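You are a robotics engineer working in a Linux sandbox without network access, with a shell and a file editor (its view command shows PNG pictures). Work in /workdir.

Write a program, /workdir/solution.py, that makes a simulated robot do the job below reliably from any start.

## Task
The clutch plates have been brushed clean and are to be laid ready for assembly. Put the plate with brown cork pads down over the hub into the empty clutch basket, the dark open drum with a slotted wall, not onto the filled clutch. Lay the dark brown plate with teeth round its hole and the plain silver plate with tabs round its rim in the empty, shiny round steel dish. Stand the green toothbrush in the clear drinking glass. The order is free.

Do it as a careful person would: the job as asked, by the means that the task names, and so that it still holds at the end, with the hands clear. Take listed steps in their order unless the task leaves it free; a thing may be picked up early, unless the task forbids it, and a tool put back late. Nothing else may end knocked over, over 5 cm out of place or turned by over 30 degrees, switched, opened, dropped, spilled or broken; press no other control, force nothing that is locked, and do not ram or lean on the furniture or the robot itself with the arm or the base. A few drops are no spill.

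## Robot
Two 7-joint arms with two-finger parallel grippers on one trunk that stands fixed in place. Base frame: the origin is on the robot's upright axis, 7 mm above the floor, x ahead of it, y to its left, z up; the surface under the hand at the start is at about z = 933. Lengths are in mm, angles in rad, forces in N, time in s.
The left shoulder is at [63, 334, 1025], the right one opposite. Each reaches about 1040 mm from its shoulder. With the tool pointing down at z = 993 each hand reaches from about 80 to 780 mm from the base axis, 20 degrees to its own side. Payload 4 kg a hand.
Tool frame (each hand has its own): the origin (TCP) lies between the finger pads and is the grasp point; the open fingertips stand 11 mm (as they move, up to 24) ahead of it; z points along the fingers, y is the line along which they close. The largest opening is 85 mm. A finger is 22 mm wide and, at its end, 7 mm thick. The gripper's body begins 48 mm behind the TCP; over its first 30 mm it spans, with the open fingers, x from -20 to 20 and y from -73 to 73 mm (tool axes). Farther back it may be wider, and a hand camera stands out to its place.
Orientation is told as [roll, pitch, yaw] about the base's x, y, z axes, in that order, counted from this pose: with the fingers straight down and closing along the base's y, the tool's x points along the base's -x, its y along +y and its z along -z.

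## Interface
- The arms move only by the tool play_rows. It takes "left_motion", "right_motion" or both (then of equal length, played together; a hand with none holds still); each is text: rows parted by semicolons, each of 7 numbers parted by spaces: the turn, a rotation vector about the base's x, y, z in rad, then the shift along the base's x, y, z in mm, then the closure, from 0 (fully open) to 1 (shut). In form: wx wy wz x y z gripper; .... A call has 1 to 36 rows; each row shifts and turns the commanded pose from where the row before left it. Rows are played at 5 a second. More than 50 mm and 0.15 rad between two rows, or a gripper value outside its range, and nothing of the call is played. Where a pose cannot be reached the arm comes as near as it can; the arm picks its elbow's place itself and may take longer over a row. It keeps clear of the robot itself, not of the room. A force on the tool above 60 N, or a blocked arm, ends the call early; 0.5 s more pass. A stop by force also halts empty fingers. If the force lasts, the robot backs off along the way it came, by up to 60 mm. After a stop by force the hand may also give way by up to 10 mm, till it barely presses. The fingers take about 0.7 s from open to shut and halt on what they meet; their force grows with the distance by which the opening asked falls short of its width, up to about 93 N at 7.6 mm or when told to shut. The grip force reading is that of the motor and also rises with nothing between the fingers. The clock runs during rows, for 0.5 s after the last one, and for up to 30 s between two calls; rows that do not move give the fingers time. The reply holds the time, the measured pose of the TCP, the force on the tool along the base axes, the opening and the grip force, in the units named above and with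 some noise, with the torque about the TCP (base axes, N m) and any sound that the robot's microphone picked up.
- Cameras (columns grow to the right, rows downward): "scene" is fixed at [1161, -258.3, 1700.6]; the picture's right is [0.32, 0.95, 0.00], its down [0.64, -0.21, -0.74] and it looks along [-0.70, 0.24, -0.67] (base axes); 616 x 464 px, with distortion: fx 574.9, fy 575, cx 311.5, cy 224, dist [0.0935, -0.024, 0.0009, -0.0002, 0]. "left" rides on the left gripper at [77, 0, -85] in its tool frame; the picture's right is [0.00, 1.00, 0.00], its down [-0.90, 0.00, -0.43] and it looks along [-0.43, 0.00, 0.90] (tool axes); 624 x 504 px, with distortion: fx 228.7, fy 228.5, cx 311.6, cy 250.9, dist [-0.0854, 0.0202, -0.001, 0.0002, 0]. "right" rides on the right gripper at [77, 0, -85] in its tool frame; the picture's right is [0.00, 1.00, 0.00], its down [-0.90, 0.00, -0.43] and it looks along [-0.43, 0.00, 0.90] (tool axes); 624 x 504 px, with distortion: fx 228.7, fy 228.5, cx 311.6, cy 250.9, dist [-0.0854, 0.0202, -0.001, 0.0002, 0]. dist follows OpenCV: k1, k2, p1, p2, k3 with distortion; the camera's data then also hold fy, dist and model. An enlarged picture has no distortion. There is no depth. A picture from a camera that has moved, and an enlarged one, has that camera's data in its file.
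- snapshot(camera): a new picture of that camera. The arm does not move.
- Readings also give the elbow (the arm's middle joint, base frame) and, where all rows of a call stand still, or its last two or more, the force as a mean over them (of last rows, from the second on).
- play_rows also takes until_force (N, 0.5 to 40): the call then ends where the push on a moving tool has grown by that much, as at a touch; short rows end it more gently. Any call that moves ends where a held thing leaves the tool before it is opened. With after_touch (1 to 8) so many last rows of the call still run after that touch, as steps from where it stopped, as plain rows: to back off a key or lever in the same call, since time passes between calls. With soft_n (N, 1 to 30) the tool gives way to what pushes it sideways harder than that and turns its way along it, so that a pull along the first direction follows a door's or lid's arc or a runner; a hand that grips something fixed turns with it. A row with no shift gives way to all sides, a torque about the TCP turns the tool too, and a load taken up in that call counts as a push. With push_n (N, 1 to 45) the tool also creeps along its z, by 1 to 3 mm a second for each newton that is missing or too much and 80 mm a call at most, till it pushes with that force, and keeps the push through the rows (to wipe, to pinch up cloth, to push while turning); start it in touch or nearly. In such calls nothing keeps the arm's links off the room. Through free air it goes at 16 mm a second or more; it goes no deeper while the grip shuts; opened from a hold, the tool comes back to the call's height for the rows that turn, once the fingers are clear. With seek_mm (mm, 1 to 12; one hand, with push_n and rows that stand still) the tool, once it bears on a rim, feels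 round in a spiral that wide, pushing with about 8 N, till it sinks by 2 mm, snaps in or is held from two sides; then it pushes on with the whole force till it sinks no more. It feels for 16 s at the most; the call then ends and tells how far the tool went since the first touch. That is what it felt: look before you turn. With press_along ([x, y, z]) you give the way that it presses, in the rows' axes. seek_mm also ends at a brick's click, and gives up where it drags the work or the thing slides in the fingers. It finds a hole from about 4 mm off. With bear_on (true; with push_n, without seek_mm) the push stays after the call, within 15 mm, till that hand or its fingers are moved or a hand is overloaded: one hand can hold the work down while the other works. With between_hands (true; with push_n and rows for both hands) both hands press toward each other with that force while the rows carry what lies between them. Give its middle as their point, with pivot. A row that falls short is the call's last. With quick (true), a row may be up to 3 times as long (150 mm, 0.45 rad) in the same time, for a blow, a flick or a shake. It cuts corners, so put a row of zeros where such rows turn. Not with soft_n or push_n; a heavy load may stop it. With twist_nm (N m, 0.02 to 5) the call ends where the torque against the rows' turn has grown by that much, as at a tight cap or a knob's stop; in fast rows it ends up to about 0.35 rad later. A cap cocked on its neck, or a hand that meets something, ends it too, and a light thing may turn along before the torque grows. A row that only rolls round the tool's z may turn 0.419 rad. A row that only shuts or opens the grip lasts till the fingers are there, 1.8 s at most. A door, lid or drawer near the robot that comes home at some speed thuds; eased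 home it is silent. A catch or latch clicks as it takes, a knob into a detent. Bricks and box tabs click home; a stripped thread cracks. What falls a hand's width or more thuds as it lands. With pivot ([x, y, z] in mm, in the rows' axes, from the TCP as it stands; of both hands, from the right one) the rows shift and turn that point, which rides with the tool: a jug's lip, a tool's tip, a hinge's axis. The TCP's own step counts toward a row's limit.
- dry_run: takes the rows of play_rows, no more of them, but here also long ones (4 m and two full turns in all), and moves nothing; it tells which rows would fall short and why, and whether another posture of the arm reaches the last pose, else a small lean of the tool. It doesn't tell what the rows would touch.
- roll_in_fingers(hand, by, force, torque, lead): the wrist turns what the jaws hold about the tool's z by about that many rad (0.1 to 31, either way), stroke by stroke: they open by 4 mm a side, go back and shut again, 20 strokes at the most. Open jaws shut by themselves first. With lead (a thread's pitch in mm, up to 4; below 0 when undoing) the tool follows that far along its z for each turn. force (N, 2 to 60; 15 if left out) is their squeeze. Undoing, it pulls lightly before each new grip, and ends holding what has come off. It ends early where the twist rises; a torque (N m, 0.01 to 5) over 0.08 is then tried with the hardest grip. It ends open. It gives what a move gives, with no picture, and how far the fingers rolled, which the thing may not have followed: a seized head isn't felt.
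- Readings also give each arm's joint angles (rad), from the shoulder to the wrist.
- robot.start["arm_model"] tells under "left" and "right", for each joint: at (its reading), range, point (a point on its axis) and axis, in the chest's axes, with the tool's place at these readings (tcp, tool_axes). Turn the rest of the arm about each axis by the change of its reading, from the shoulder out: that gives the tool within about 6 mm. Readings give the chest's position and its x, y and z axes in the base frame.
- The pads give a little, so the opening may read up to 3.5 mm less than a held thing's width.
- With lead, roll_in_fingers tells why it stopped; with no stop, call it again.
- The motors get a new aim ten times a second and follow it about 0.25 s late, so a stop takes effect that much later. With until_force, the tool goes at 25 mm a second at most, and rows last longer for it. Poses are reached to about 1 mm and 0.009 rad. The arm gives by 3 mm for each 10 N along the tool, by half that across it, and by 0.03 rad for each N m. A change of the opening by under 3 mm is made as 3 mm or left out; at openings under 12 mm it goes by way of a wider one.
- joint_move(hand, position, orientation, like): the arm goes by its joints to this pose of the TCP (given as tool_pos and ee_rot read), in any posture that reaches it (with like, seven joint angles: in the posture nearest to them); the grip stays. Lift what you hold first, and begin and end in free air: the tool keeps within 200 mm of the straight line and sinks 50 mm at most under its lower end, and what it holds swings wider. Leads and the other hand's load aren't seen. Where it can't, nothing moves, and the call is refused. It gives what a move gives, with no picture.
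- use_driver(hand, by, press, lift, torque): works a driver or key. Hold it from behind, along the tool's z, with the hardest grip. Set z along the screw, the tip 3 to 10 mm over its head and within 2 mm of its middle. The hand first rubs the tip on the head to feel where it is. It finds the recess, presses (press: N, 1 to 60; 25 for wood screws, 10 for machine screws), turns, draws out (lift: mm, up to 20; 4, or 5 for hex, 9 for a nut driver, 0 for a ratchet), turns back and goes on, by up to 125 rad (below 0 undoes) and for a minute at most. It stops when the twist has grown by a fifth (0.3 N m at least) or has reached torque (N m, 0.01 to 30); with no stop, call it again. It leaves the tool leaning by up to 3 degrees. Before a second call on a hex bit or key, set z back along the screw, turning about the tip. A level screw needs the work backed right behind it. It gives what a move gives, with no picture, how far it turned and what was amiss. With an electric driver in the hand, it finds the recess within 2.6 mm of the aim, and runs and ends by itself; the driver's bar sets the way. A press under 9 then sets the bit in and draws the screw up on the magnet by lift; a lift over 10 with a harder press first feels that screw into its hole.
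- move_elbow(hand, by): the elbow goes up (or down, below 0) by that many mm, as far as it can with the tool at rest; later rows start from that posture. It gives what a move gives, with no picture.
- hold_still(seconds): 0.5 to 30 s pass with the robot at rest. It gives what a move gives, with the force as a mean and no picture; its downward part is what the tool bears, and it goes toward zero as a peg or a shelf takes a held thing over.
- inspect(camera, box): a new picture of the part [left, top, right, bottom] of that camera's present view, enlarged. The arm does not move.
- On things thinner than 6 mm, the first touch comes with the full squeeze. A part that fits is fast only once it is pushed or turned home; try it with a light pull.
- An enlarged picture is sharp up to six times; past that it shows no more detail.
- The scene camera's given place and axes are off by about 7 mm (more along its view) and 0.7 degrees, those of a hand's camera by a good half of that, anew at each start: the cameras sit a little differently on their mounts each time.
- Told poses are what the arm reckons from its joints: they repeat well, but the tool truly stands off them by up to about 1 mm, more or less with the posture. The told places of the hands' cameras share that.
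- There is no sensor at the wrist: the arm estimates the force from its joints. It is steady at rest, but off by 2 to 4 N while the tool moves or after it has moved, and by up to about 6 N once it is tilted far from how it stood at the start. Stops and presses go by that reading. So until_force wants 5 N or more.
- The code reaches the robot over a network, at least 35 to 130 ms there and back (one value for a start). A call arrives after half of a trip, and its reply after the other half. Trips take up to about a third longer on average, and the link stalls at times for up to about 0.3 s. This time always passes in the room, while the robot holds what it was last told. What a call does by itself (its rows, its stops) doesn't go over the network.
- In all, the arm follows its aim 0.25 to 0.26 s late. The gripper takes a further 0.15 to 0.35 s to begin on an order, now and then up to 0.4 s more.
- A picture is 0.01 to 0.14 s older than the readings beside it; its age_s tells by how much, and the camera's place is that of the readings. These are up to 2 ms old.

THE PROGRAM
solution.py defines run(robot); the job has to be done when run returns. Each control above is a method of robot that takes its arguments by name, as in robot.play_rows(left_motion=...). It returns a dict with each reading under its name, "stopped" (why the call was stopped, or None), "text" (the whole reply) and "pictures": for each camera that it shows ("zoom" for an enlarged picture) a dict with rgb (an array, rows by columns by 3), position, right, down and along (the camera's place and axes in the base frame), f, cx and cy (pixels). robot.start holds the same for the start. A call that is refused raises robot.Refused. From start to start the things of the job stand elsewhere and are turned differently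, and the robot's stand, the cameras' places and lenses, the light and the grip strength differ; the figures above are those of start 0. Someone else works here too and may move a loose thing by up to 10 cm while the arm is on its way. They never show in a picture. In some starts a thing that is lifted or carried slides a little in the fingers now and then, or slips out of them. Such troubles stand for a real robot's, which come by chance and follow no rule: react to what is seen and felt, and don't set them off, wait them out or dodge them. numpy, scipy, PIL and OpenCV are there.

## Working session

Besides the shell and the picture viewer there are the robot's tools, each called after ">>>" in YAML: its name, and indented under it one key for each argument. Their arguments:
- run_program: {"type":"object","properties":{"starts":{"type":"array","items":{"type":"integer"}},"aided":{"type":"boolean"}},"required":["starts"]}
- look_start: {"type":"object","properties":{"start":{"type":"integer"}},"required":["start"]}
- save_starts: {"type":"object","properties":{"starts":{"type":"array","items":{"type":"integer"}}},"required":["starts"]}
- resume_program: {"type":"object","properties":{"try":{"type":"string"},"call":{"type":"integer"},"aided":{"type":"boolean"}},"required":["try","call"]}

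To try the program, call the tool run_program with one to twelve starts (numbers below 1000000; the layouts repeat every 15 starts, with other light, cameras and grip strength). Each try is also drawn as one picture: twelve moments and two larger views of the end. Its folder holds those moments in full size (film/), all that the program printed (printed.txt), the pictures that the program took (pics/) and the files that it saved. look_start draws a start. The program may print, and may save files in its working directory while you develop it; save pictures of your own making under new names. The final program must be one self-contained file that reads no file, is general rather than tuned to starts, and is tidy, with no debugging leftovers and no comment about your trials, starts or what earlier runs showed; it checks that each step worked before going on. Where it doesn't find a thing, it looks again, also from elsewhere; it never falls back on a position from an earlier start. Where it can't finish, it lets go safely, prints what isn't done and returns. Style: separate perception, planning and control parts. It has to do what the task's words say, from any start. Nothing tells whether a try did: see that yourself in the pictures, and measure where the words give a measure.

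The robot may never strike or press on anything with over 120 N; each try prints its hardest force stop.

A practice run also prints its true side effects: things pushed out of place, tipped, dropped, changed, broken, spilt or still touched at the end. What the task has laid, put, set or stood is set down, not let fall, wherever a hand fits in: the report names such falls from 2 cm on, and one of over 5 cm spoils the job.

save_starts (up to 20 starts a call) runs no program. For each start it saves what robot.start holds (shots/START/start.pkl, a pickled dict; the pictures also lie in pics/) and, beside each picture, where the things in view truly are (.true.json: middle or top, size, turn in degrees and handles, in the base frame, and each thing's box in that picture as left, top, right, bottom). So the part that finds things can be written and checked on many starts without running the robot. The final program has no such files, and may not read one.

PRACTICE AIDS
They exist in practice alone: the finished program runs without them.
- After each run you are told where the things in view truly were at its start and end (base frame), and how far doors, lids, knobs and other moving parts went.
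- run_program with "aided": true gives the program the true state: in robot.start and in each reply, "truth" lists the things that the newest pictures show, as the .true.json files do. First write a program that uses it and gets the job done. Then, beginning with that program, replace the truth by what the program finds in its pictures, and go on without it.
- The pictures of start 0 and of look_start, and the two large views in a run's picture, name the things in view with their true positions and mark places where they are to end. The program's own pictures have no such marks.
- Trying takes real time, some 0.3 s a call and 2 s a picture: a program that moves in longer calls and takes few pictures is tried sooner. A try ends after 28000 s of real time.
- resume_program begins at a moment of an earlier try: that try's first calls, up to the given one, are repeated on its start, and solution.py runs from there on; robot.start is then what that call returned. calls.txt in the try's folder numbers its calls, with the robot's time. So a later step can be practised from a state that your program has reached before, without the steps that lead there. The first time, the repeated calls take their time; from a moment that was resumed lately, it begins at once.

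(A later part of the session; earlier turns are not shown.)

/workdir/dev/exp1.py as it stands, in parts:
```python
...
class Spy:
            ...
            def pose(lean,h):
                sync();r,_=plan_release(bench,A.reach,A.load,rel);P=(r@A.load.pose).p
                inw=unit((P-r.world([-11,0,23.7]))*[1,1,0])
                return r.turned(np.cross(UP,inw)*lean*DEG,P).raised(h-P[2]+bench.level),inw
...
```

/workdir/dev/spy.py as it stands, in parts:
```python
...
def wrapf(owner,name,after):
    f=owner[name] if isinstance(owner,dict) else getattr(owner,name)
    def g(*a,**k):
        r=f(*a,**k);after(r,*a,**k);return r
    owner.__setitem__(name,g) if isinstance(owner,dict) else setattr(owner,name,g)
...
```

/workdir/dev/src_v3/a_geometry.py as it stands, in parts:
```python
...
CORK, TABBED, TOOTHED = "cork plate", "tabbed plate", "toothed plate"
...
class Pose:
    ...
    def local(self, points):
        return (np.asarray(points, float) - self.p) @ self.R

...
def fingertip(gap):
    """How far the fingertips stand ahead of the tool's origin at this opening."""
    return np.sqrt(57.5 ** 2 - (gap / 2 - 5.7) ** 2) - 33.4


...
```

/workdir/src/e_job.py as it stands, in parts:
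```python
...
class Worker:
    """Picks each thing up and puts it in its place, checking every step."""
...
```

View /workdir/dev/a.png

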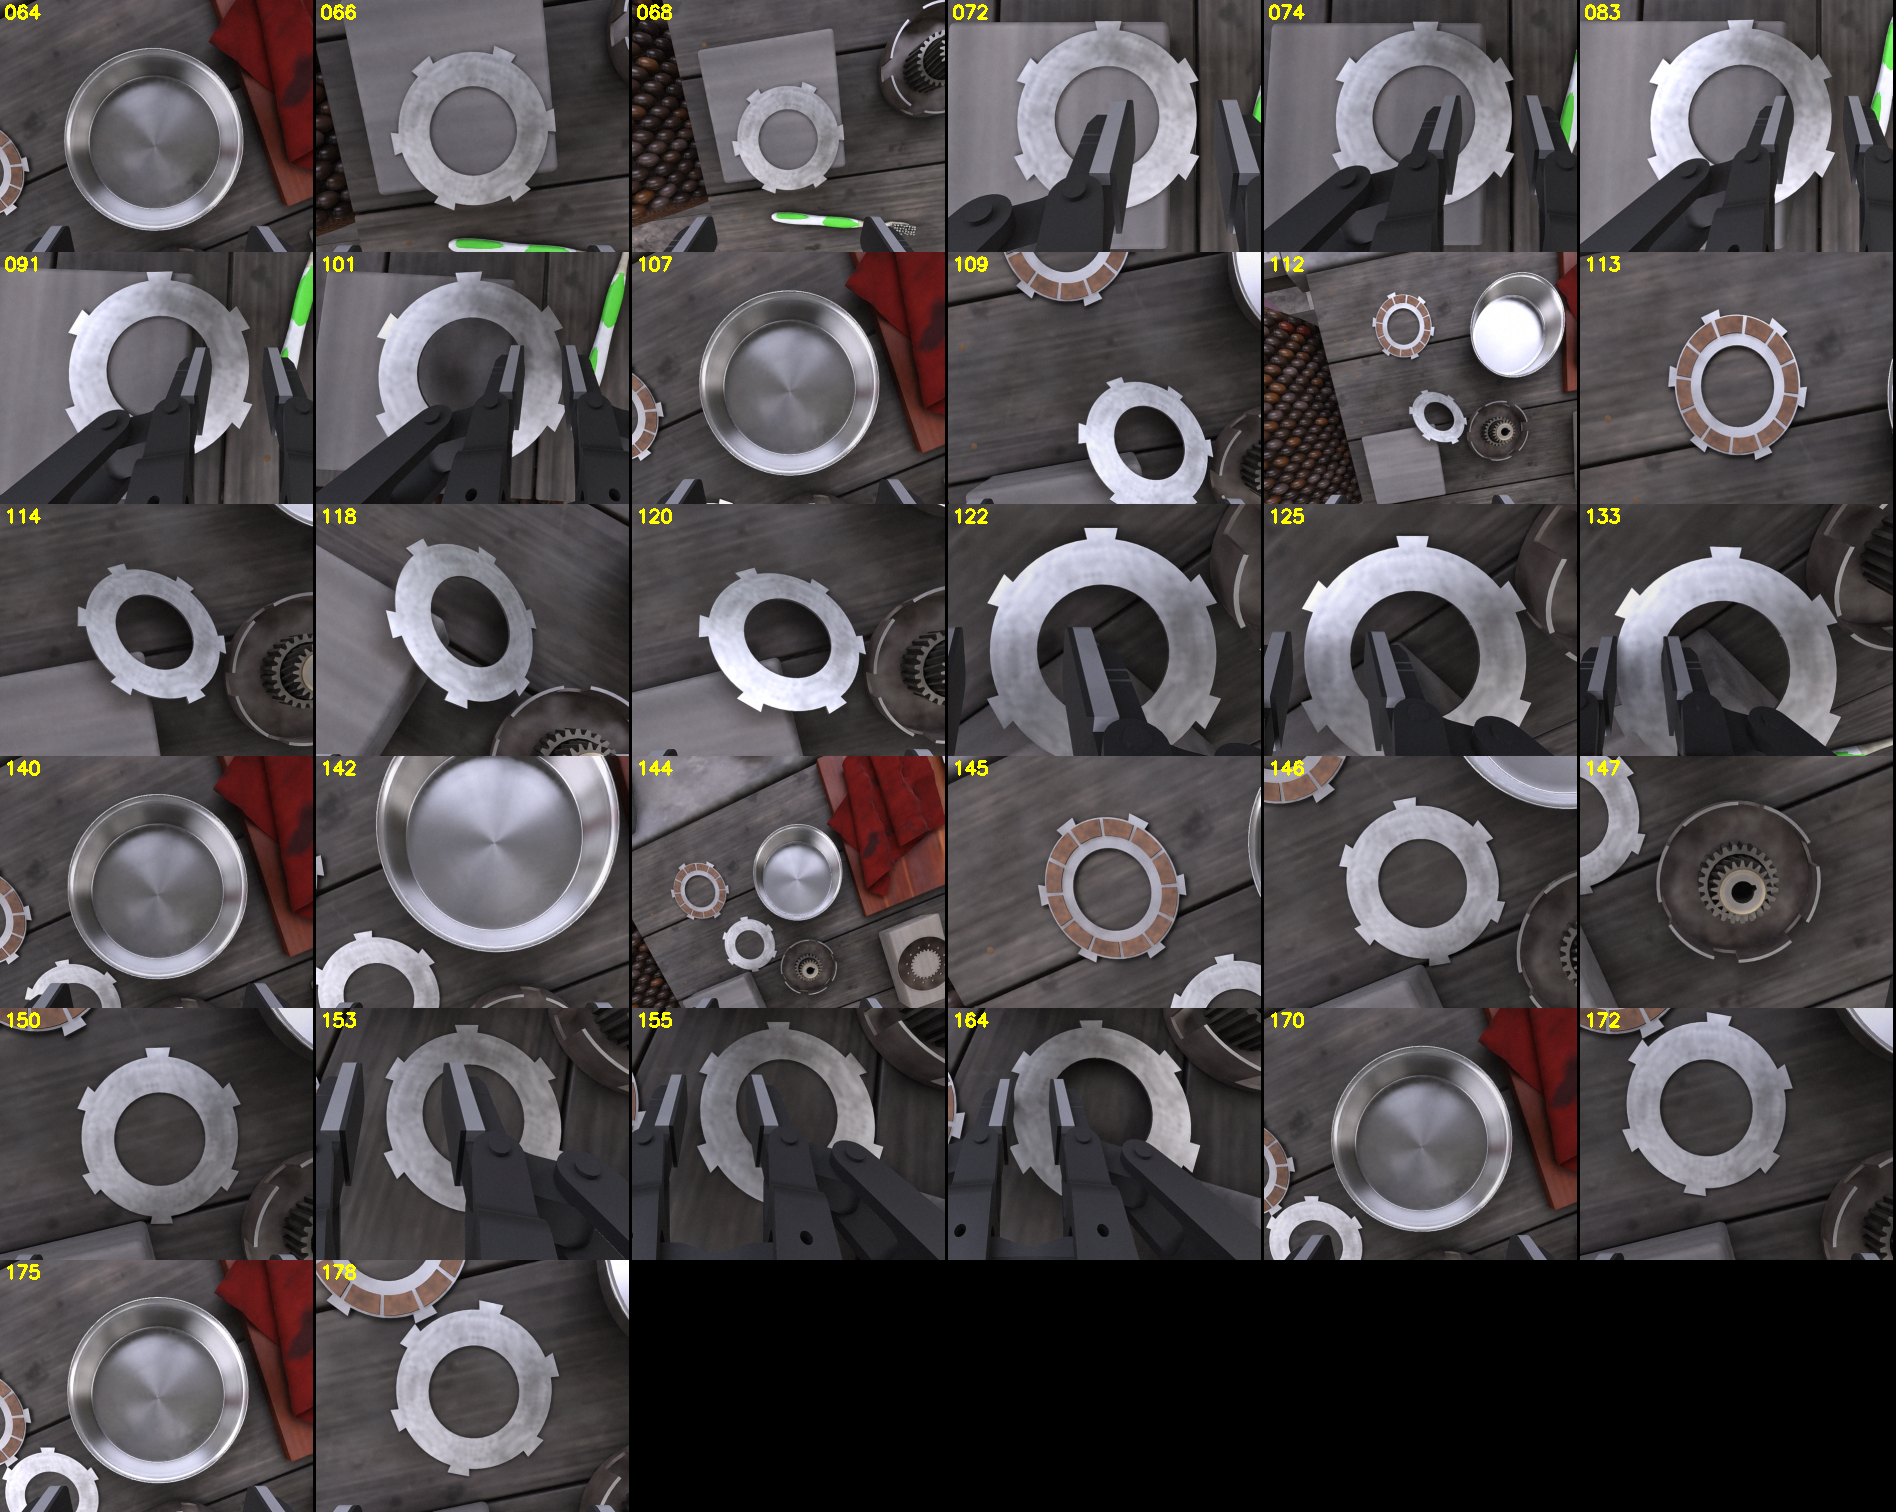

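View /workdir/dev/b.png

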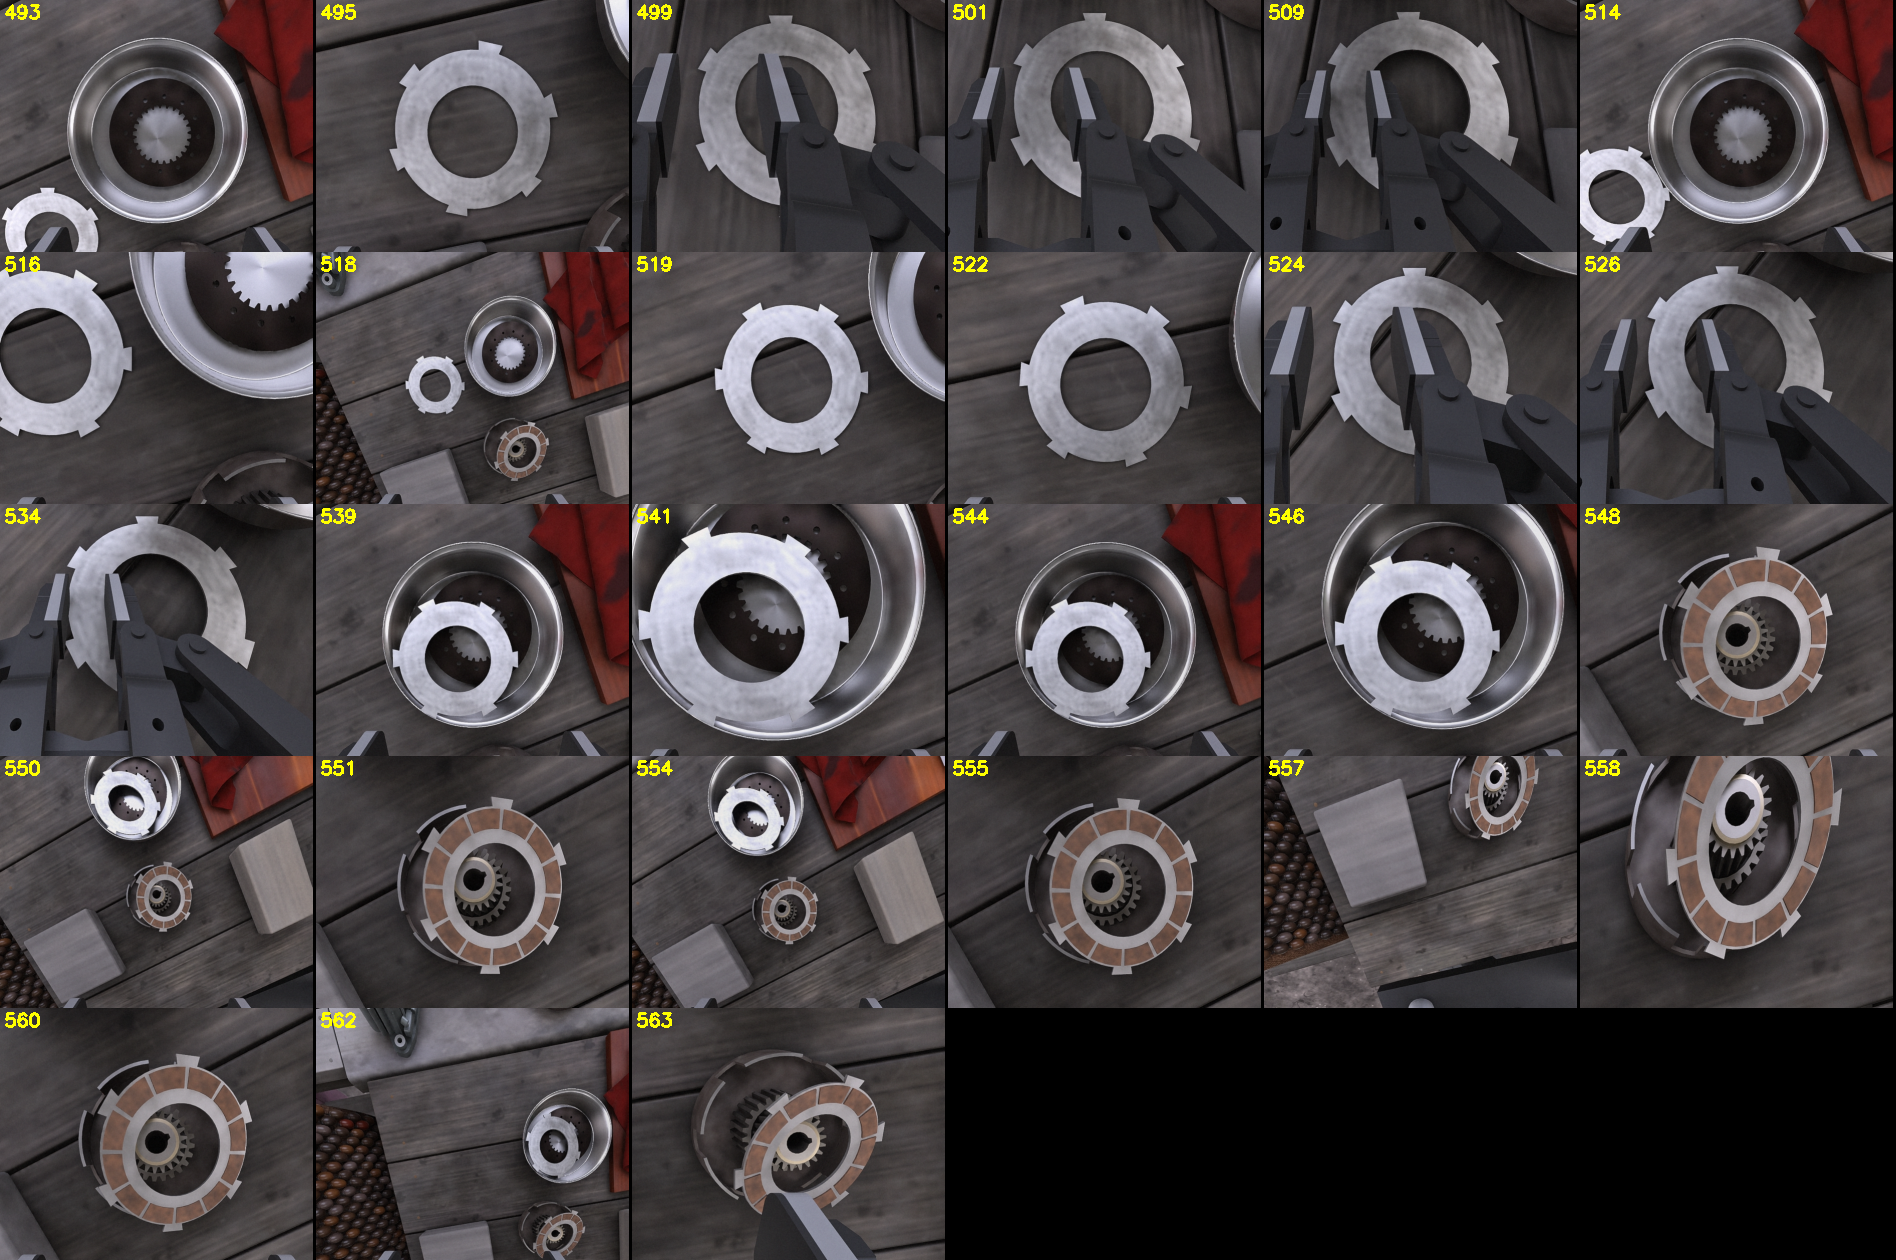

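```bash
cd /workdir && cat dev/build.sh dev/spy.py dev/x_drop.py dev/x_hang.py dev/tr.py; cat src/a_geometry.py | sed -n 1,200p
```

```text
#!/bin/bash
cd /workdir; cat src/*.py > solution.py; for f in "$@"; do cat dev/$f.py >> solution.py; done; python3 -m py_compile solution.py && wc -l solution.py

# ---- development wrapper ----
import pickle, sys, time as _time
_NAMES={'cork-lined clutch plate':CORK,'tabbed clutch plate':TABBED,'toothed clutch plate':TOOTHED,'empty clutch basket':BASKET,'steel parts dish':DISH,'green toothbrush':BRUSH,'tumbler':GLASS}
np.set_printoptions(precision=1,suppress=True)
_LIMIT=520
class Spy:
    def __init__(s,robot):
        s.r=robot;s.start=robot.start;s.Refused=robot.Refused;s.T={};s.note(robot.start);s.n=0;s.last=robot.start
    def note(s,r):
        for o in r.get('truth') or []:
            k=_NAMES.get(o['name'],o['name'])
            if 'offcut' in o['name']: k='square' if max(o['size'])<150 else 'long'
            if 'centre' in o: s.T[k]=o
    def __getattr__(s,n):
        def f(**kw):
            if s.last['clock']>_LIMIT: raise SystemError('time limit')
            s.n+=1;r=getattr(s.r,n)(**kw);s.note(r)
            if 'clock' in r: s.last=r
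            if 'left_elbow' in r:
                fr=sys._getframe(1);lab=[]
                while fr:
                    if fr.f_code.co_name not in('g','play','move'): lab.append(fr.f_code.co_name)
                    fr=fr.f_back
                _TR.append(dict(n=s.n,call=n,kw=kw,lab='<'.join(lab[:5]),r={k:v for k,v in r.items() if k not in('pictures','truth')}));pickle.dump(_TR,open('trace.pkl','wb'))
            ex=[k for k in r if k not in s.start and 'times' not in k and 'mean' not in k]
            if n=='joint_move' or (r['stopped'] and 'was asked' not in r['stopped']) or any('reach' in k or 'sound' in k or 'hear' in k for k in ex): D('  !',n,str(r['stopped'])[:70],[(k[:50],str(r[k])[:100]) for k in ex if 'allow' not in k and 'stopped' not in k])
            return r
        return f
    def thing(s,k):
        o=s.T[k];return Thing(k,Pose(o['centre'][:2]+[o['foot_top_z'][0] if o['tilt']<2 else o['centre'][2]-1],turn(UP*o['yaw']*DEG)))
_F=open('debug.txt','w');_LOG=[];_S=[];_TR=[]
def D(*a): print('%5.1f #%d'%(_S[0].last['clock'],_S[0].n),*a,file=_F,flush=True)
def err(t):
    s='%s %d,%d,%d t%.0f s%.3f'%(t.kind[:6],*t.p,t.pose.tilt/DEG,t.scale)
    if t.kind in _S[0].T:
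        q=_S[0].thing(t.kind);s+=' E %.1f,%.1f,%.1f y%.0f T%d'%(*(t.p-q.p),wrap(t.pose.yaw-q.pose.yaw,OUTLINES[t.kind].period or 1e-6)/DEG,_S[0].T[t.kind]['tilt'])
    return s
def wrapf(owner,name,after):
    f=owner[name] if isinstance(owner,dict) else getattr(owner,name)
    def g(*a,**k):
        r=f(*a,**k);after(r,*a,**k);return r
    owner.__setitem__(name,g) if isinstance(owner,dict) else setattr(owner,name,g)
def _view(v,eye,point,radius):
    A=eye.arm;fr=sys._getframe(2);lab=[]
    while fr and len(lab)<4:
        if fr.f_code.co_name not in('g','close_up'): lab.append(fr.f_code.co_name)
        fr=fr.f_back
    _LOG.append(dict(n=_S[0].n,label='<'.join(lab),T=dict(_S[0].T),p=A.pose.p,R=A.pose.R,gap=A.gap,point=point,radius=radius,corr=(eye.correction.p,eye.correction.R),load=A.load and (A.load.kind,A.load.p,A.load.pose.R,A.load.scale),calls=[]))
def _call(name):
    def after(m,view,t,*a,**k):
        _LOG[-1]['calls'].append((name,t.kind,t.p,t.pose.R,t.scale,a,k,m and (m.thing.p,m.thing.pose.R)));pickle.dump(_LOG,open('log.pkl','wb'))
        (m or not _LOG[-1]['label'].startswith('scan')) and D(' ',name[:8],'[%s]'%_LOG[-1]['label'].split('<')[0],'sup %.2f vis %.2f %s'%(m.support,m.shown.mean(),err(m.thing)) if m else 'NONE '+err(t))
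    return after
wrapf(Eye,'view',_view);wrapf(Eye,'from_afar',lambda v,e,t:_view(v,e,t.p,0))
wrapf(globals(),'follow_goal',lambda r,v,g:D('  goal',err(r) if r else 'NONE','unseen' if r is g else ''))
for _n in('recognise','follow'): wrapf(globals(),_n,_call(_n))
wrapf(globals(),'standing_share',lambda r,*a:D('  stands',r))
wrapf(globals(),'is_filled',lambda r,*a:r and D('  filled'))
wrapf(Bench,'add_block',lambda r,b,p,z:D(' block',p.p,int(p.yaw/DEG),np.array(z),[(o['centre'],o['yaw']) for k,o in _S[0].T.items() if k in('square','long') and norm(o['centre']-p.p)<100]))
wrapf(Bench,'set_level',lambda r,b,l:D('level',err(b.things[BASKET]),[(e.correction.p,turn_vector(e.correction.R)/DEG*10) for e in _S[1].scout.eyes.values() if e.calibrated]))
wrapf(Scout,'is_real',lambda r,s,a,m:r or D('  UNREAL',err(m.thing)))
wrapf(globals(),'place_bar',lambda r,v,b,l:D('  bar3d',len(v),err(r) if r else 'NONE',_S[0].T.get(BRUSH,{}).get('foot_top_z')))
wrapf(Worker,'__init__',lambda r,w,*a:_S.append(w))
wrapf(Worker,'touch_down',lambda t,w,*a:D(' touch',w.arm.side,'pitch %d'%(180.5-w.arm.pose.tilt/DEG),err(t)))
wrapf(Worker,'draw_over_edge',lambda t,w,p,g:D(' drawn depth %.1f'%(g.on(t).p[2]-w.arm.pose.p[2]),err(t),'margin',[round(-float(box(*np.array(o['size'][:2])/2,99)(Pose(o['centre'],turn(UP*o['yaw']*DEG)).local(t.p)[None])[0]),1) for k,o in _S[0].T.items() if k in('square','long') and norm(o['centre']-t.p)<110]))
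wrapf(Worker,'pick',lambda t,w,*a:D('picked gap',w.arm.gap,'force',_S[0].last[w.arm.side+'_finger_force']))
_K=[];wrapf(Bench,'put',lambda r,b,t:_K.append(t))
wrapf(Worker,'let_go',lambda t,w,*a:D('let go',err(_K[-1])))
_run=run;_print=print
def print(*a,**k):
    _print(*a,**k)
    if 'file' not in k: D('PRINT',*a)
def run(robot):
    _S.append(Spy(robot))
    try: _run(_S[0])
    except SystemError: print('TIME LIMIT')
    D('cpu',_time.process_time())
# experiment: let each thing go once, somewhere on its way
_rng=np.random.default_rng();_done=set();_tr=Arm.travel;_LIMIT=900
def _drop(self,bench,goal):
    if not self.load or self.load.kind in _done: return _tr(self,bench,goal)
    _done.add(self.load.kind)
    way=[self.aim]+plan_route(bench,self.reach,self.aim,goal,self.balls(),self.load)
    path=[t for a,b in itertools.pairwise(way) for t in self.reach.line(a,b,20,.12)]
    want=_rng.uniform(30,min(400,norm((goal.p-self.aim.p)[:2])))
    far=[norm(((t@self.load.pose).p-(self.aim@self.load.pose).p)[:2])>want for t in path]
    self.play(path[:(far+[True]).index(True)+1]);o=self.opening
    self.set_fingers(self.gap+12);self.set_fingers(o)
    raise Setback('FORCED DROP at %d'%want)
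Arm.travel=_drop
# experiment: cork first, released off its slots; then the brush
GOALS_ORDER=[CORK]
_rng=np.random.default_rng()
_lu=Worker.line_up
def _bad(self,release):
    _lu(self,release);a=_rng.choice([-1,1])*_rng.uniform(9,28);D('FORCED twist %.0f'%a)
    self.arm.move(self.arm.aim.turned(UP*a*DEG,self.bench.things[BASKET].p),step=4);Worker.line_up=_lu
Worker.line_up=_bad
_wa=Worker.work_at
Worker.work_at=lambda s,k,n:_wa(s,k,n) if k in GOALS_ORDER else None
_LIMIT=260
import pickle,sys,numpy as np
np.set_printoptions(precision=2,suppress=True,linewidth=200)
T=pickle.load(open(f'runs/{sys.argv[1]}/trace.pkl','rb'))
lo,hi=(int(sys.argv[2]),int(sys.argv[3])) if len(sys.argv)>3 else (0,9999)
for t in T:
    r=t['r']
    if not lo<=t['n']<=hi: continue
    h='right' if 'right_motion' in t['kw'] or t['kw'].get('hand')=='right' else 'left'
    short=[k for k in r if 'reach' in k]
    if 'travel' in t['lab'] or short or t['call']!='play_rows':
        print(t['n'],h[0],t['call'][:5],'<'.join(x for x in t['lab'].split('<') if x not in('travel','face'))[:22].ljust(22),np.array(r[h+'_joint angles']),'el',np.int32(r[h+'_elbow']),'p',np.int32(r[h+'_tool_pos']),'SHORT' if short else '',(r['stopped'] or '')[:40])
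"""Lay three clutch plates ready for assembly and stand a toothbrush in a glass.

The file has four parts: geometry, perception (outline models fitted to the hand cameras'
pictures), planning (grips and poses that are in reach and clear of the things) and control.
Lengths are in mm and angles in rad. A thing's frame lies in the middle of its underside.
"""
import itertools
from contextlib import suppress
from dataclasses import dataclass, replace

import cv2
import numpy as np
from scipy import ndimage
from scipy.optimize import least_squares
from scipy.spatial.transform import Rotation

# ======================================================================================
# Geometry
# ======================================================================================

UP = np.array([0.0, 0.0, 1.0])
DEG = np.pi / 180

CORK, TABBED, TOOTHED = "cork plate", "tabbed plate", "toothed plate"
BASKET, DISH, GLASS, BRUSH = "clutch basket", "steel dish", "glass", "toothbrush"
PLATES = (CORK, TABBED, TOOTHED)
GOALS = {TABBED: DISH, TOOTHED: DISH, CORK: BASKET, BRUSH: GLASS}

# The things' models; each is scaled to the size at which it is seen.
WALL_TOP, HUB_TOP = 27.6, 52.3
DISH_FLOOR, GLASS_FLOOR, GLASS_TOP = 14.0, 15.0, 91.0
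BRUSH_HALF, BRUSH_AXIS = 94.5, 6.0


def norm(v):
    return np.linalg.norm(v, axis=-1)


def unit(v):
    v = np.asarray(v, float)
    return v / np.maximum(norm(v), 1e-9)[..., None]


def heading(angle):
    """The level unit vector at this angle from x."""
    angle = np.asarray(angle, float)
    return np.stack([np.cos(angle), np.sin(angle), np.zeros_like(angle)], -1)


def bearing(v):
    return np.arctan2(v[..., 1], v[..., 0])


def wrap(angle, period=2 * np.pi):
    return (angle + period / 2) % period - period / 2


def turn(vector):
    return Rotation.from_rotvec(vector).as_matrix()


def turn_vector(matrix):
    return Rotation.from_matrix(matrix).as_rotvec()


def swing(a, b):
    """The shortest turn from direction a to direction b, as a rotation vector."""
    axis = np.cross(a, b)
    return unit(axis) * np.arctan2(norm(axis), np.dot(a, b))


def axes(x, z):
    """The rotation whose third axis is z and whose first comes nearest to x."""
    z = unit(z)
    x = unit(x - z * np.dot(x, z))
    return np.stack([x, np.cross(z, x), z], 1)


class Pose:
    def __init__(self, p, R=None):
        self.p = np.array(p, float)
        self.R = np.eye(3) if R is None else np.array(R, float)

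    def __matmul__(self, other):
        return Pose(self.world(other.p), self.R @ other.R)

    def inverse(self):
        return Pose(-self.p @ self.R, self.R.T)

    def world(self, points):
        return np.asarray(points, float) @ self.R.T + self.p

    def local(self, points):
        return (np.asarray(points, float) - self.p) @ self.R

    def moved(self, shift):
        return Pose(self.p + shift, self.R)

    def raised(self, height):
        return self.moved(UP * height)

    def turned(self, vector, about):
        R = turn(vector)
        return Pose(about + R @ (self.p - about), R @ self.R)

    def flat(self):
        return Pose(self.p, turn(UP * self.yaw))

    def angle_to(self, other):
        return norm(turn_vector(other.R @ self.R.T))

    def apart(self, other):
        """Roughly how far a hand moves from one pose to the other."""
        return norm(other.p - self.p) + 100 * self.angle_to(other)

    @property
    def yaw(self):
        return bearing(self.R[:, 0])

    @property
    def tilt(self):
        return norm(swing(UP, self.R[:, 2]))


@dataclass
class Thing:
    """Where something is, how large against its model, and whether it may lie askew."""

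    kind: str
    pose: Pose
    scale: float = 1.0
    askew: bool = False

    @property
    def p(self):
        return self.pose.p

    def at(self, pose, **changes):
        return replace(self, pose=pose, **changes)


def fingertip(gap):
    """How far the fingertips stand ahead of the tool's origin at this opening."""
    return np.sqrt(57.5 ** 2 - (gap / 2 - 5.7) ** 2) - 33.4


def hand_balls(gap, webbed=True):
    """The hand as balls (x, y, z, radius) in the tool frame: its fingers, and all the rest.

    webbed fills the hollow in the back of each finger, to be on the safe side.
    """

    def bar(a, b, radius, xs):
        count = 2 + int(norm(np.subtract(a, b)) / max(radius, 5.0))
        return [(x, side * y, z, radius) for y, z in np.linspace(a, b, count)
                for x in xs for side in (-1, 1)]

    y, z = gap / 2, fingertip(gap)
    pivot, heel = (y + 7.5, z - 44.7), (y + 25.5, z - 51.2)
    fingers = (bar((y, z), (y, z - 37), 0, np.linspace(-11, 11, 5))
               + bar((y + 7, z), (y + 7, z - 37), 0, np.linspace(-11, 11, 5))
               + bar((y + 7.5, z - 10), heel if webbed else pivot, 6, (-3, 3)))
    rest = (bar(pivot, (13.2, -78), 6.5, (-15, 0, 15))
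            + bar(pivot, heel, 6.5, (0,))
            + bar(heel, (55 + gap / 12, -64 - gap / 3.6), 6.5, (-9, 9))
            + bar((0, -60), (31, -60), 12, (-12, 0, 12))
            + bar((0, -80), (50, -80), 14, (-14, 0, 14))
            + bar((0, -74), (11, -74), 8, (-47, -35))
            + bar((0, -90), (5, -100), 14, (-40,))
            + bar((0, -98), (0, -125), 19, (83,))
            + bar((0, -150), (22, -150), 26, (52,))
            + bar((0, -130), (0, -310), 47, (0,)))
    return np.array(fingers), np.array(rest)
```

```bash
cd /workdir && cp -r src dev/src_v4 && dev/build.sh spy
```

```text
1925 solution.py
```

>>> run_program:
  starts: [118]
  aided: true

```text
start 118: the program ran to its end; ended at 330 s after 271 calls; force stops 0; side effects: none; picture: runs/029_start118/film.png
truly, at the start (base frame, mm): cork-lined clutch plate middle [741.0, 270.0, 938.0], turned 135.0 degrees; clutch basket top [535.0, 121.0, 939.0], turned -87.0 degrees; toothed clutch plate middle [474.0, -82.0, 982.0], turned -87.0 degrees; steel parts dish middle [696.0, 88.0, 957.0], turned -87.0 degrees; tabbed clutch plate middle [467.0, 289.0, 987.0], turned -87.0 degrees; green toothbrush middle [355.0, 227.0, 944.0], turned -100.0 degrees; tumbler middle [514.0, -385.0, 982.0], turned 88.0 degrees; wood offcut middle [474.0, -82.0, 959.0], turned 3.0 degrees; wood offcut middle [497.0, 299.0, 961.0], turned -87.0 degrees; empty clutch basket middle [535.0, 121.0, 962.0], turned -87.0 degrees
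truly, at the end (base frame, mm): cork-lined clutch plate middle [534.0, 121.0, 941.0], turned 92.0 degrees; clutch basket top [534.0, 121.0, 939.0], turned -87.0 degrees; toothed clutch plate middle [696.0, 84.0, 953.0], turned -91.0 degrees; steel parts dish middle [697.0, 88.0, 957.0], turned -87.0 degrees; tabbed clutch plate middle [700.0, 91.0, 951.0], turned -29.0 degrees; green toothbrush middle [522.0, -411.0, 1029.0], turned -71.0 degrees; tumbler middle [514.0, -385.0, 982.0], turned 88.0 degrees; oiling brush middle [584.0, -543.0, 944.0], turned 93.0 degrees
truly, parts that move: idle screw of the near carburettor turns from 0 (shut) to 720 (open) degrees: 0 at the start, 0 to 0 on the way, 0 at the end
cork plate: stopped in row 10 (left hand): the held thing left the tool
Done.
```

```bash
cd /workdir && cat > dev/x_pinch.py <<'EOF'
# experiment: thin plates only, by the shallow pinch
_pg=plate_grips
def plate_grips(bench,plate): return [g for g in _pg(bench,plate) if not g.depth]
_wa=Worker.work_at
Worker.work_at=lambda s,k,n:_wa(s,k,min(n,3)) if k in (TABBED,TOOTHED) and n>5 else None
def _held(r,w):
    a=w.arm;L=a.load;tip=np.array([-11,0,fingertip(a.gap)])
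    D('  held gap %.1f F %.0f depth %.2f'%(a.gap,_S[0].last[a.side+'_finger_force'],-L.pose.local(tip)[2]),'n',np.round(L.pose.R[:,2],3).tolist())
wrapf(Worker,'check_load',_held)
_LIMIT=400
EOF
dev/build.sh spy x_pinch; grep -n "picked\|touch\|PRINT\|!" runs/029_start118/debug.txt
```

```text
1935 solution.py
25: 86.3 #67  touch left pitch 30 tabbed 467,289,985 t0 s1.026 E 0.3,0.4,-0.1 y-0 T0
31:109.2 #90 picked gap 22.1 force 31.2
43:139.9 #118  touch left pitch 30 toothe 473,-82,980 t0 s1.010 E -0.7,-0.3,-0.5 y-0 T0
52:187.3 #163 picked gap 26.9 force 30.2
63:217.3 #188  touch left pitch 45 cork p 740,269,935 t0 s1.009 E -0.4,-0.4,-0.2 y-1 T0
65:220.4 #191 picked gap 21.1 force 51.0
66:223.5 #192   ! play_rows stopped in row 10 (left hand): the held thing left the tool; the comma []
67:223.5 #192 PRINT cork plate: stopped in row 10 (left hand): the held thing left the tool
75:250.4 #213  touch left pitch 45 cork p 641,208,936 t0 s1.011 E -0.3,-0.0,0.0 y0 T0
77:253.9 #216 picked gap 21.1 force 48.1
90:293.6 #248  touch left pitch 0 toothb 354,228,935 t0 s1.010 E -0.1,1.8,-0.2 y-1 T0
91:296.1 #250 picked gap 13.3 force 33.7
95:317.2 #260   ! move_elbow None [('left hand out of reach, approached as far as the a', 'row 1')]
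99:330.2 #271 PRINT Done.
```

>>> run_program:
  starts: [106,107,109,110,113,118]
  aided: true

```text
start 106: the program ran to its end; ended at 273 s after 208 calls; force stops 0; side effects: none; picture: runs/030_start106/film.png
truly, at the start (base frame, mm): cork-lined clutch plate middle [704.0, 329.0, 944.0], turned 168.0 degrees; clutch basket top [580.0, 99.0, 945.0], turned -89.0 degrees; toothed clutch plate middle [514.0, -103.0, 988.0], turned -89.0 degrees; steel parts dish middle [741.0, 62.0, 963.0], turned -89.0 degrees; tabbed clutch plate middle [517.0, 269.0, 993.0], turned -89.0 degrees; green toothbrush middle [357.0, 147.0, 950.0], turned -115.0 degrees; tumbler middle [454.0, -457.0, 988.0], turned -118.0 degrees; wood offcut middle [514.0, -103.0, 965.0], turned 1.0 degrees; empty clutch basket middle [580.0, 99.0, 967.0], turned -89.0 degrees
truly, at the end (base frame, mm): cork-lined clutch plate middle [704.0, 329.0, 944.0], turned 168.0 degrees; clutch basket top [580.0, 99.0, 945.0], turned -89.0 degrees; toothed clutch plate middle [514.0, -106.0, 988.0], turned -89.0 degrees; steel parts dish middle [741.0, 62.0, 963.0], turned -89.0 degrees; tabbed clutch plate middle [560.0, 236.0, 993.0], turned -62.0 degrees; green toothbrush middle [357.0, 147.0, 950.0], turned -115.0 degrees; tumbler middle [454.0, -457.0, 988.0], turned -118.0 degrees
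truly, parts that move: idle screw of the near carburettor turns from 0 (shut) to 720 (open) degrees: 0 at the start, 0 to 0 on the way, 0 at the end
tabbed plate: the fingers missed the tabbed plate
tabbed plate: stopped in row 5 (left hand): the held thing left the tool
tabbed plate: the fingers missed the tabbed plate
toothed plate: the fingers missed the toothed plate
toothed plate: the fingers missed the toothed plate
toothed plate: the fingers missed the toothed plate
Done.

start 107: the program ran to its end; ended at 154 s after 114 calls; force stops 0; side effects: none; picture: runs/030_start107/film.png
truly, at the start (base frame, mm): cork-lined clutch plate middle [821.0, 205.0, 944.0], turned -98.0 degrees; clutch basket top [707.0, 42.0, 945.0], turned -92.0 degrees; toothed clutch plate middle [631.0, -157.0, 988.0], turned -92.0 degrees; steel parts dish middle [865.0, -3.0, 963.0], turned -92.0 degrees; tabbed clutch plate middle [651.0, 214.0, 993.0], turned -92.0 degrees; green toothbrush middle [582.0, 163.0, 950.0], turned -91.0 degrees; tumbler middle [477.0, -359.0, 988.0], turned 82.0 degrees; wood offcut middle [631.0, -157.0, 965.0], turned -2.0 degrees; wood offcut middle [681.0, 222.0, 967.0], turned -92.0 degrees
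truly, at the end (base frame, mm): cork-lined clutch plate middle [821.0, 205.0, 944.0], turned -98.0 degrees; clutch basket top [707.0, 42.0, 945.0], turned -92.0 degrees; toothed clutch plate middle [868.0, -9.0, 959.0], turned -50.0 degrees; steel parts dish middle [865.0, -3.0, 963.0], turned -92.0 degrees; tabbed clutch plate middle [867.0, -7.0, 957.0], turned -80.0 degrees; green toothbrush middle [582.0, 163.0, 950.0], turned -91.0 degrees; tumbler middle [477.0, -359.0, 988.0], turned 82.0 degrees
Done.

start 109: the program ran to its end; ended at 155 s after 116 calls; force stops 0; side effects: none; picture: runs/030_start109/film.png
truly, at the start (base frame, mm): cork-lined clutch plate middle [691.0, 406.0, 937.0], turned -99.0 degrees; clutch basket top [574.0, 170.0, 938.0], turned -87.0 degrees; toothed clutch plate middle [515.0, -33.0, 981.0], turned -87.0 degrees; steel parts dish middle [736.0, 139.0, 956.0], turned -87.0 degrees; tabbed clutch plate middle [505.0, 338.0, 986.0], turned -87.0 degrees; green toothbrush middle [342.0, 70.0, 943.0], turned 105.0 degrees; tumbler middle [516.0, -210.0, 981.0], turned -164.0 degrees; wood offcut middle [515.0, -33.0, 958.0], turned 3.0 degrees; empty clutch basket middle [574.0, 170.0, 961.0], turned -87.0 degrees
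truly, at the end (base frame, mm): cork-lined clutch plate middle [691.0, 406.0, 937.0], turned -99.0 degrees; clutch basket top [574.0, 170.0, 938.0], turned -87.0 degrees; toothed clutch plate middle [735.0, 135.0, 952.0], turned -60.0 degrees; steel parts dish middle [736.0, 140.0, 956.0], turned -87.0 degrees; tabbed clutch plate middle [739.0, 139.0, 950.0], turned 9.0 degrees; green toothbrush middle [342.0, 70.0, 943.0], turned 105.0 degrees; tumbler middle [516.0, -210.0, 981.0], turned -164.0 degrees
truly, parts that move: idle screw of the near carburettor turns from 0 (shut) to 720 (open) degrees: 0 at the start, 0 to 0 on the way, 0 at the end
tabbed plate: stopped in row 7 (left hand): the held thing left the tool
Done.

start 110: the program ran to its end; ended at 165 s after 133 calls; force stops 0; side effects: none; picture: runs/030_start110/film.png
truly, at the start (base frame, mm): cork-lined clutch plate middle [735.0, 219.0, 949.0], turned 22.0 degrees; clutch basket top [518.0, 54.0, 950.0], turned -96.0 degrees; toothed clutch plate middle [426.0, -137.0, 993.0], turned -96.0 degrees; steel parts dish middle [673.0, -4.0, 969.0], turned -96.0 degrees; tabbed clutch plate middle [478.0, 231.0, 998.0], turned -96.0 degrees; green toothbrush middle [324.0, 85.0, 955.0], turned -77.0 degrees; tumbler middle [332.0, -348.0, 994.0], turned 134.0 degrees; wood offcut middle [426.0, -137.0, 970.0], turned -6.0 degrees; wood offcut middle [508.0, 236.0, 973.0], turned -96.0 degrees; empty clutch basket middle [518.0, 54.0, 973.0], turned -96.0 degrees; hardwood board middle [674.0, -214.0, 954.0], turned -96.0 degrees; red rag middle [700.0, -187.0, 965.0], its own corners [[569.0, -135.0, 961.0], [628.0, -272.0, 961.0], [807.0, -278.0, 959.0],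 [726.0, -91.0, 955.0]], 54% lying open
truly, at the end (base frame, mm): cork-lined clutch plate middle [735.0, 219.0, 949.0], turned 22.0 degrees; clutch basket top [518.0, 54.0, 950.0], turned -96.0 degrees; toothed clutch plate middle [670.0, -7.0, 964.0], turned -60.0 degrees; steel parts dish middle [673.0, -4.0, 969.0], turned -96.0 degrees; tabbed clutch plate middle [671.0, -6.0, 962.0], turned -61.0 degrees; green toothbrush middle [324.0, 85.0, 955.0], turned -77.0 degrees; tumbler middle [332.0, -348.0, 994.0], turned 134.0 degrees; oiling brush middle [463.0, -609.0, 955.0], turned 84.0 degrees; steel wash tray middle [569.0, -611.0, 985.0], turned -96.0 degrees
toothed plate: stopped in row 2 (left hand): the held thing left the tool
Done.

start 113: the program ran to its end; ended at 253 s after 202 calls; force stops 0; side effects: none; picture: runs/030_start113/film.png
truly, at the start (base frame, mm): cork-lined clutch plate middle [764.0, 306.0, 939.0], turned -127.0 degrees; clutch basket top [549.0, 148.0, 941.0], turned -88.0 degrees; toothed clutch plate middle [486.0, -55.0, 983.0], turned -88.0 degrees; steel parts dish middle [710.0, 114.0, 959.0], turned -88.0 degrees; tabbed clutch plate middle [483.0, 317.0, 988.0], turned -88.0 degrees; green toothbrush middle [416.0, 104.0, 945.0], turned 123.0 degrees; tumbler middle [460.0, -360.0, 984.0], turned -53.0 degrees; wood offcut middle [486.0, -55.0, 960.0], turned 2.0 degrees; wood offcut middle [512.0, 327.0, 963.0], turned -88.0 degrees; empty clutch basket middle [549.0, 148.0, 963.0], turned -88.0 degrees
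truly, at the end (base frame, mm): cork-lined clutch plate middle [764.0, 306.0, 939.0], turned -127.0 degrees; clutch basket top [549.0, 148.0, 941.0], turned -88.0 degrees; toothed clutch plate middle [488.0, -62.0, 983.0], turned -91.0 degrees; steel parts dish middle [710.0, 114.0, 959.0], turned -88.0 degrees; tabbed clutch plate middle [661.0, 233.0, 938.0], turned -135.0 degrees; green toothbrush middle [412.0, 186.0, 945.0], turned 124.0 degrees; tumbler middle [460.0, -360.0, 984.0], turned -53.0 degrees
truly, parts that move: idle screw of the near carburettor turns from 0 (shut) to 720 (open) degrees: 0 at the start, 0 to 0 on the way, 0 at the end
tabbed plate: stopped in row 5 (left hand): the held thing left the tool
tabbed plate: stopped in row 4 (left hand): the held thing left the tool
tabbed plate: stopped in row 4 (left hand): the held thing left the tool
toothed plate: the fingers missed the toothed plate
toothed plate: stopped in row 4 (left hand): the held thing left the tool
toothed plate: the fingers missed the toothed plate
Done.

start 118: the program ran to its end; ended at 224 s after 177 calls; force stops 0; side effects: none; picture: runs/030_start118/film.png
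truly, at the start (base frame, mm): cork-lined clutch plate middle [741.0, 270.0, 938.0], turned 135.0 degrees; clutch basket top [535.0, 121.0, 939.0], turned -87.0 degrees; toothed clutch plate middle [474.0, -82.0, 982.0], turned -87.0 degrees; steel parts dish middle [696.0, 88.0, 957.0], turned -87.0 degrees; tabbed clutch plate middle [467.0, 289.0, 987.0], turned -87.0 degrees; green toothbrush middle [355.0, 227.0, 944.0], turned -100.0 degrees; tumbler middle [514.0, -385.0, 982.0], turned 88.0 degrees; wood offcut middle [474.0, -82.0, 959.0], turned 3.0 degrees; wood offcut middle [497.0, 299.0, 961.0], turned -87.0 degrees; empty clutch basket middle [535.0, 121.0, 962.0], turned -87.0 degrees
truly, at the end (base frame, mm): cork-lined clutch plate middle [741.0, 270.0, 938.0], turned 135.0 degrees; clutch basket top [535.0, 121.0, 939.0], turned -87.0 degrees; toothed clutch plate middle [688.0, 81.0, 953.0], turned -86.0 degrees; steel parts dish middle [697.0, 88.0, 957.0], turned -87.0 degrees; tabbed clutch plate middle [700.0, 89.0, 951.0], turned 130.0 degrees; green toothbrush middle [355.0, 227.0, 944.0], turned -100.0 degrees; tumbler middle [514.0, -385.0, 982.0], turned 88.0 degrees; oiling brush middle [584.0, -543.0, 944.0], turned 93.0 degrees
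truly, parts that move: idle screw of the near carburettor turns from 0 (shut) to 720 (open) degrees: 0 at the start, 0 to 0 on the way, 0 at the end
tabbed plate: the tabbed plate has moved
tabbed plate: the fingers missed the tabbed plate
toothed plate: stopped in row 7 (left hand): the held thing left the tool
toothed plate: stopped in row 3 (left hand): the held thing left the tool
Done.
```

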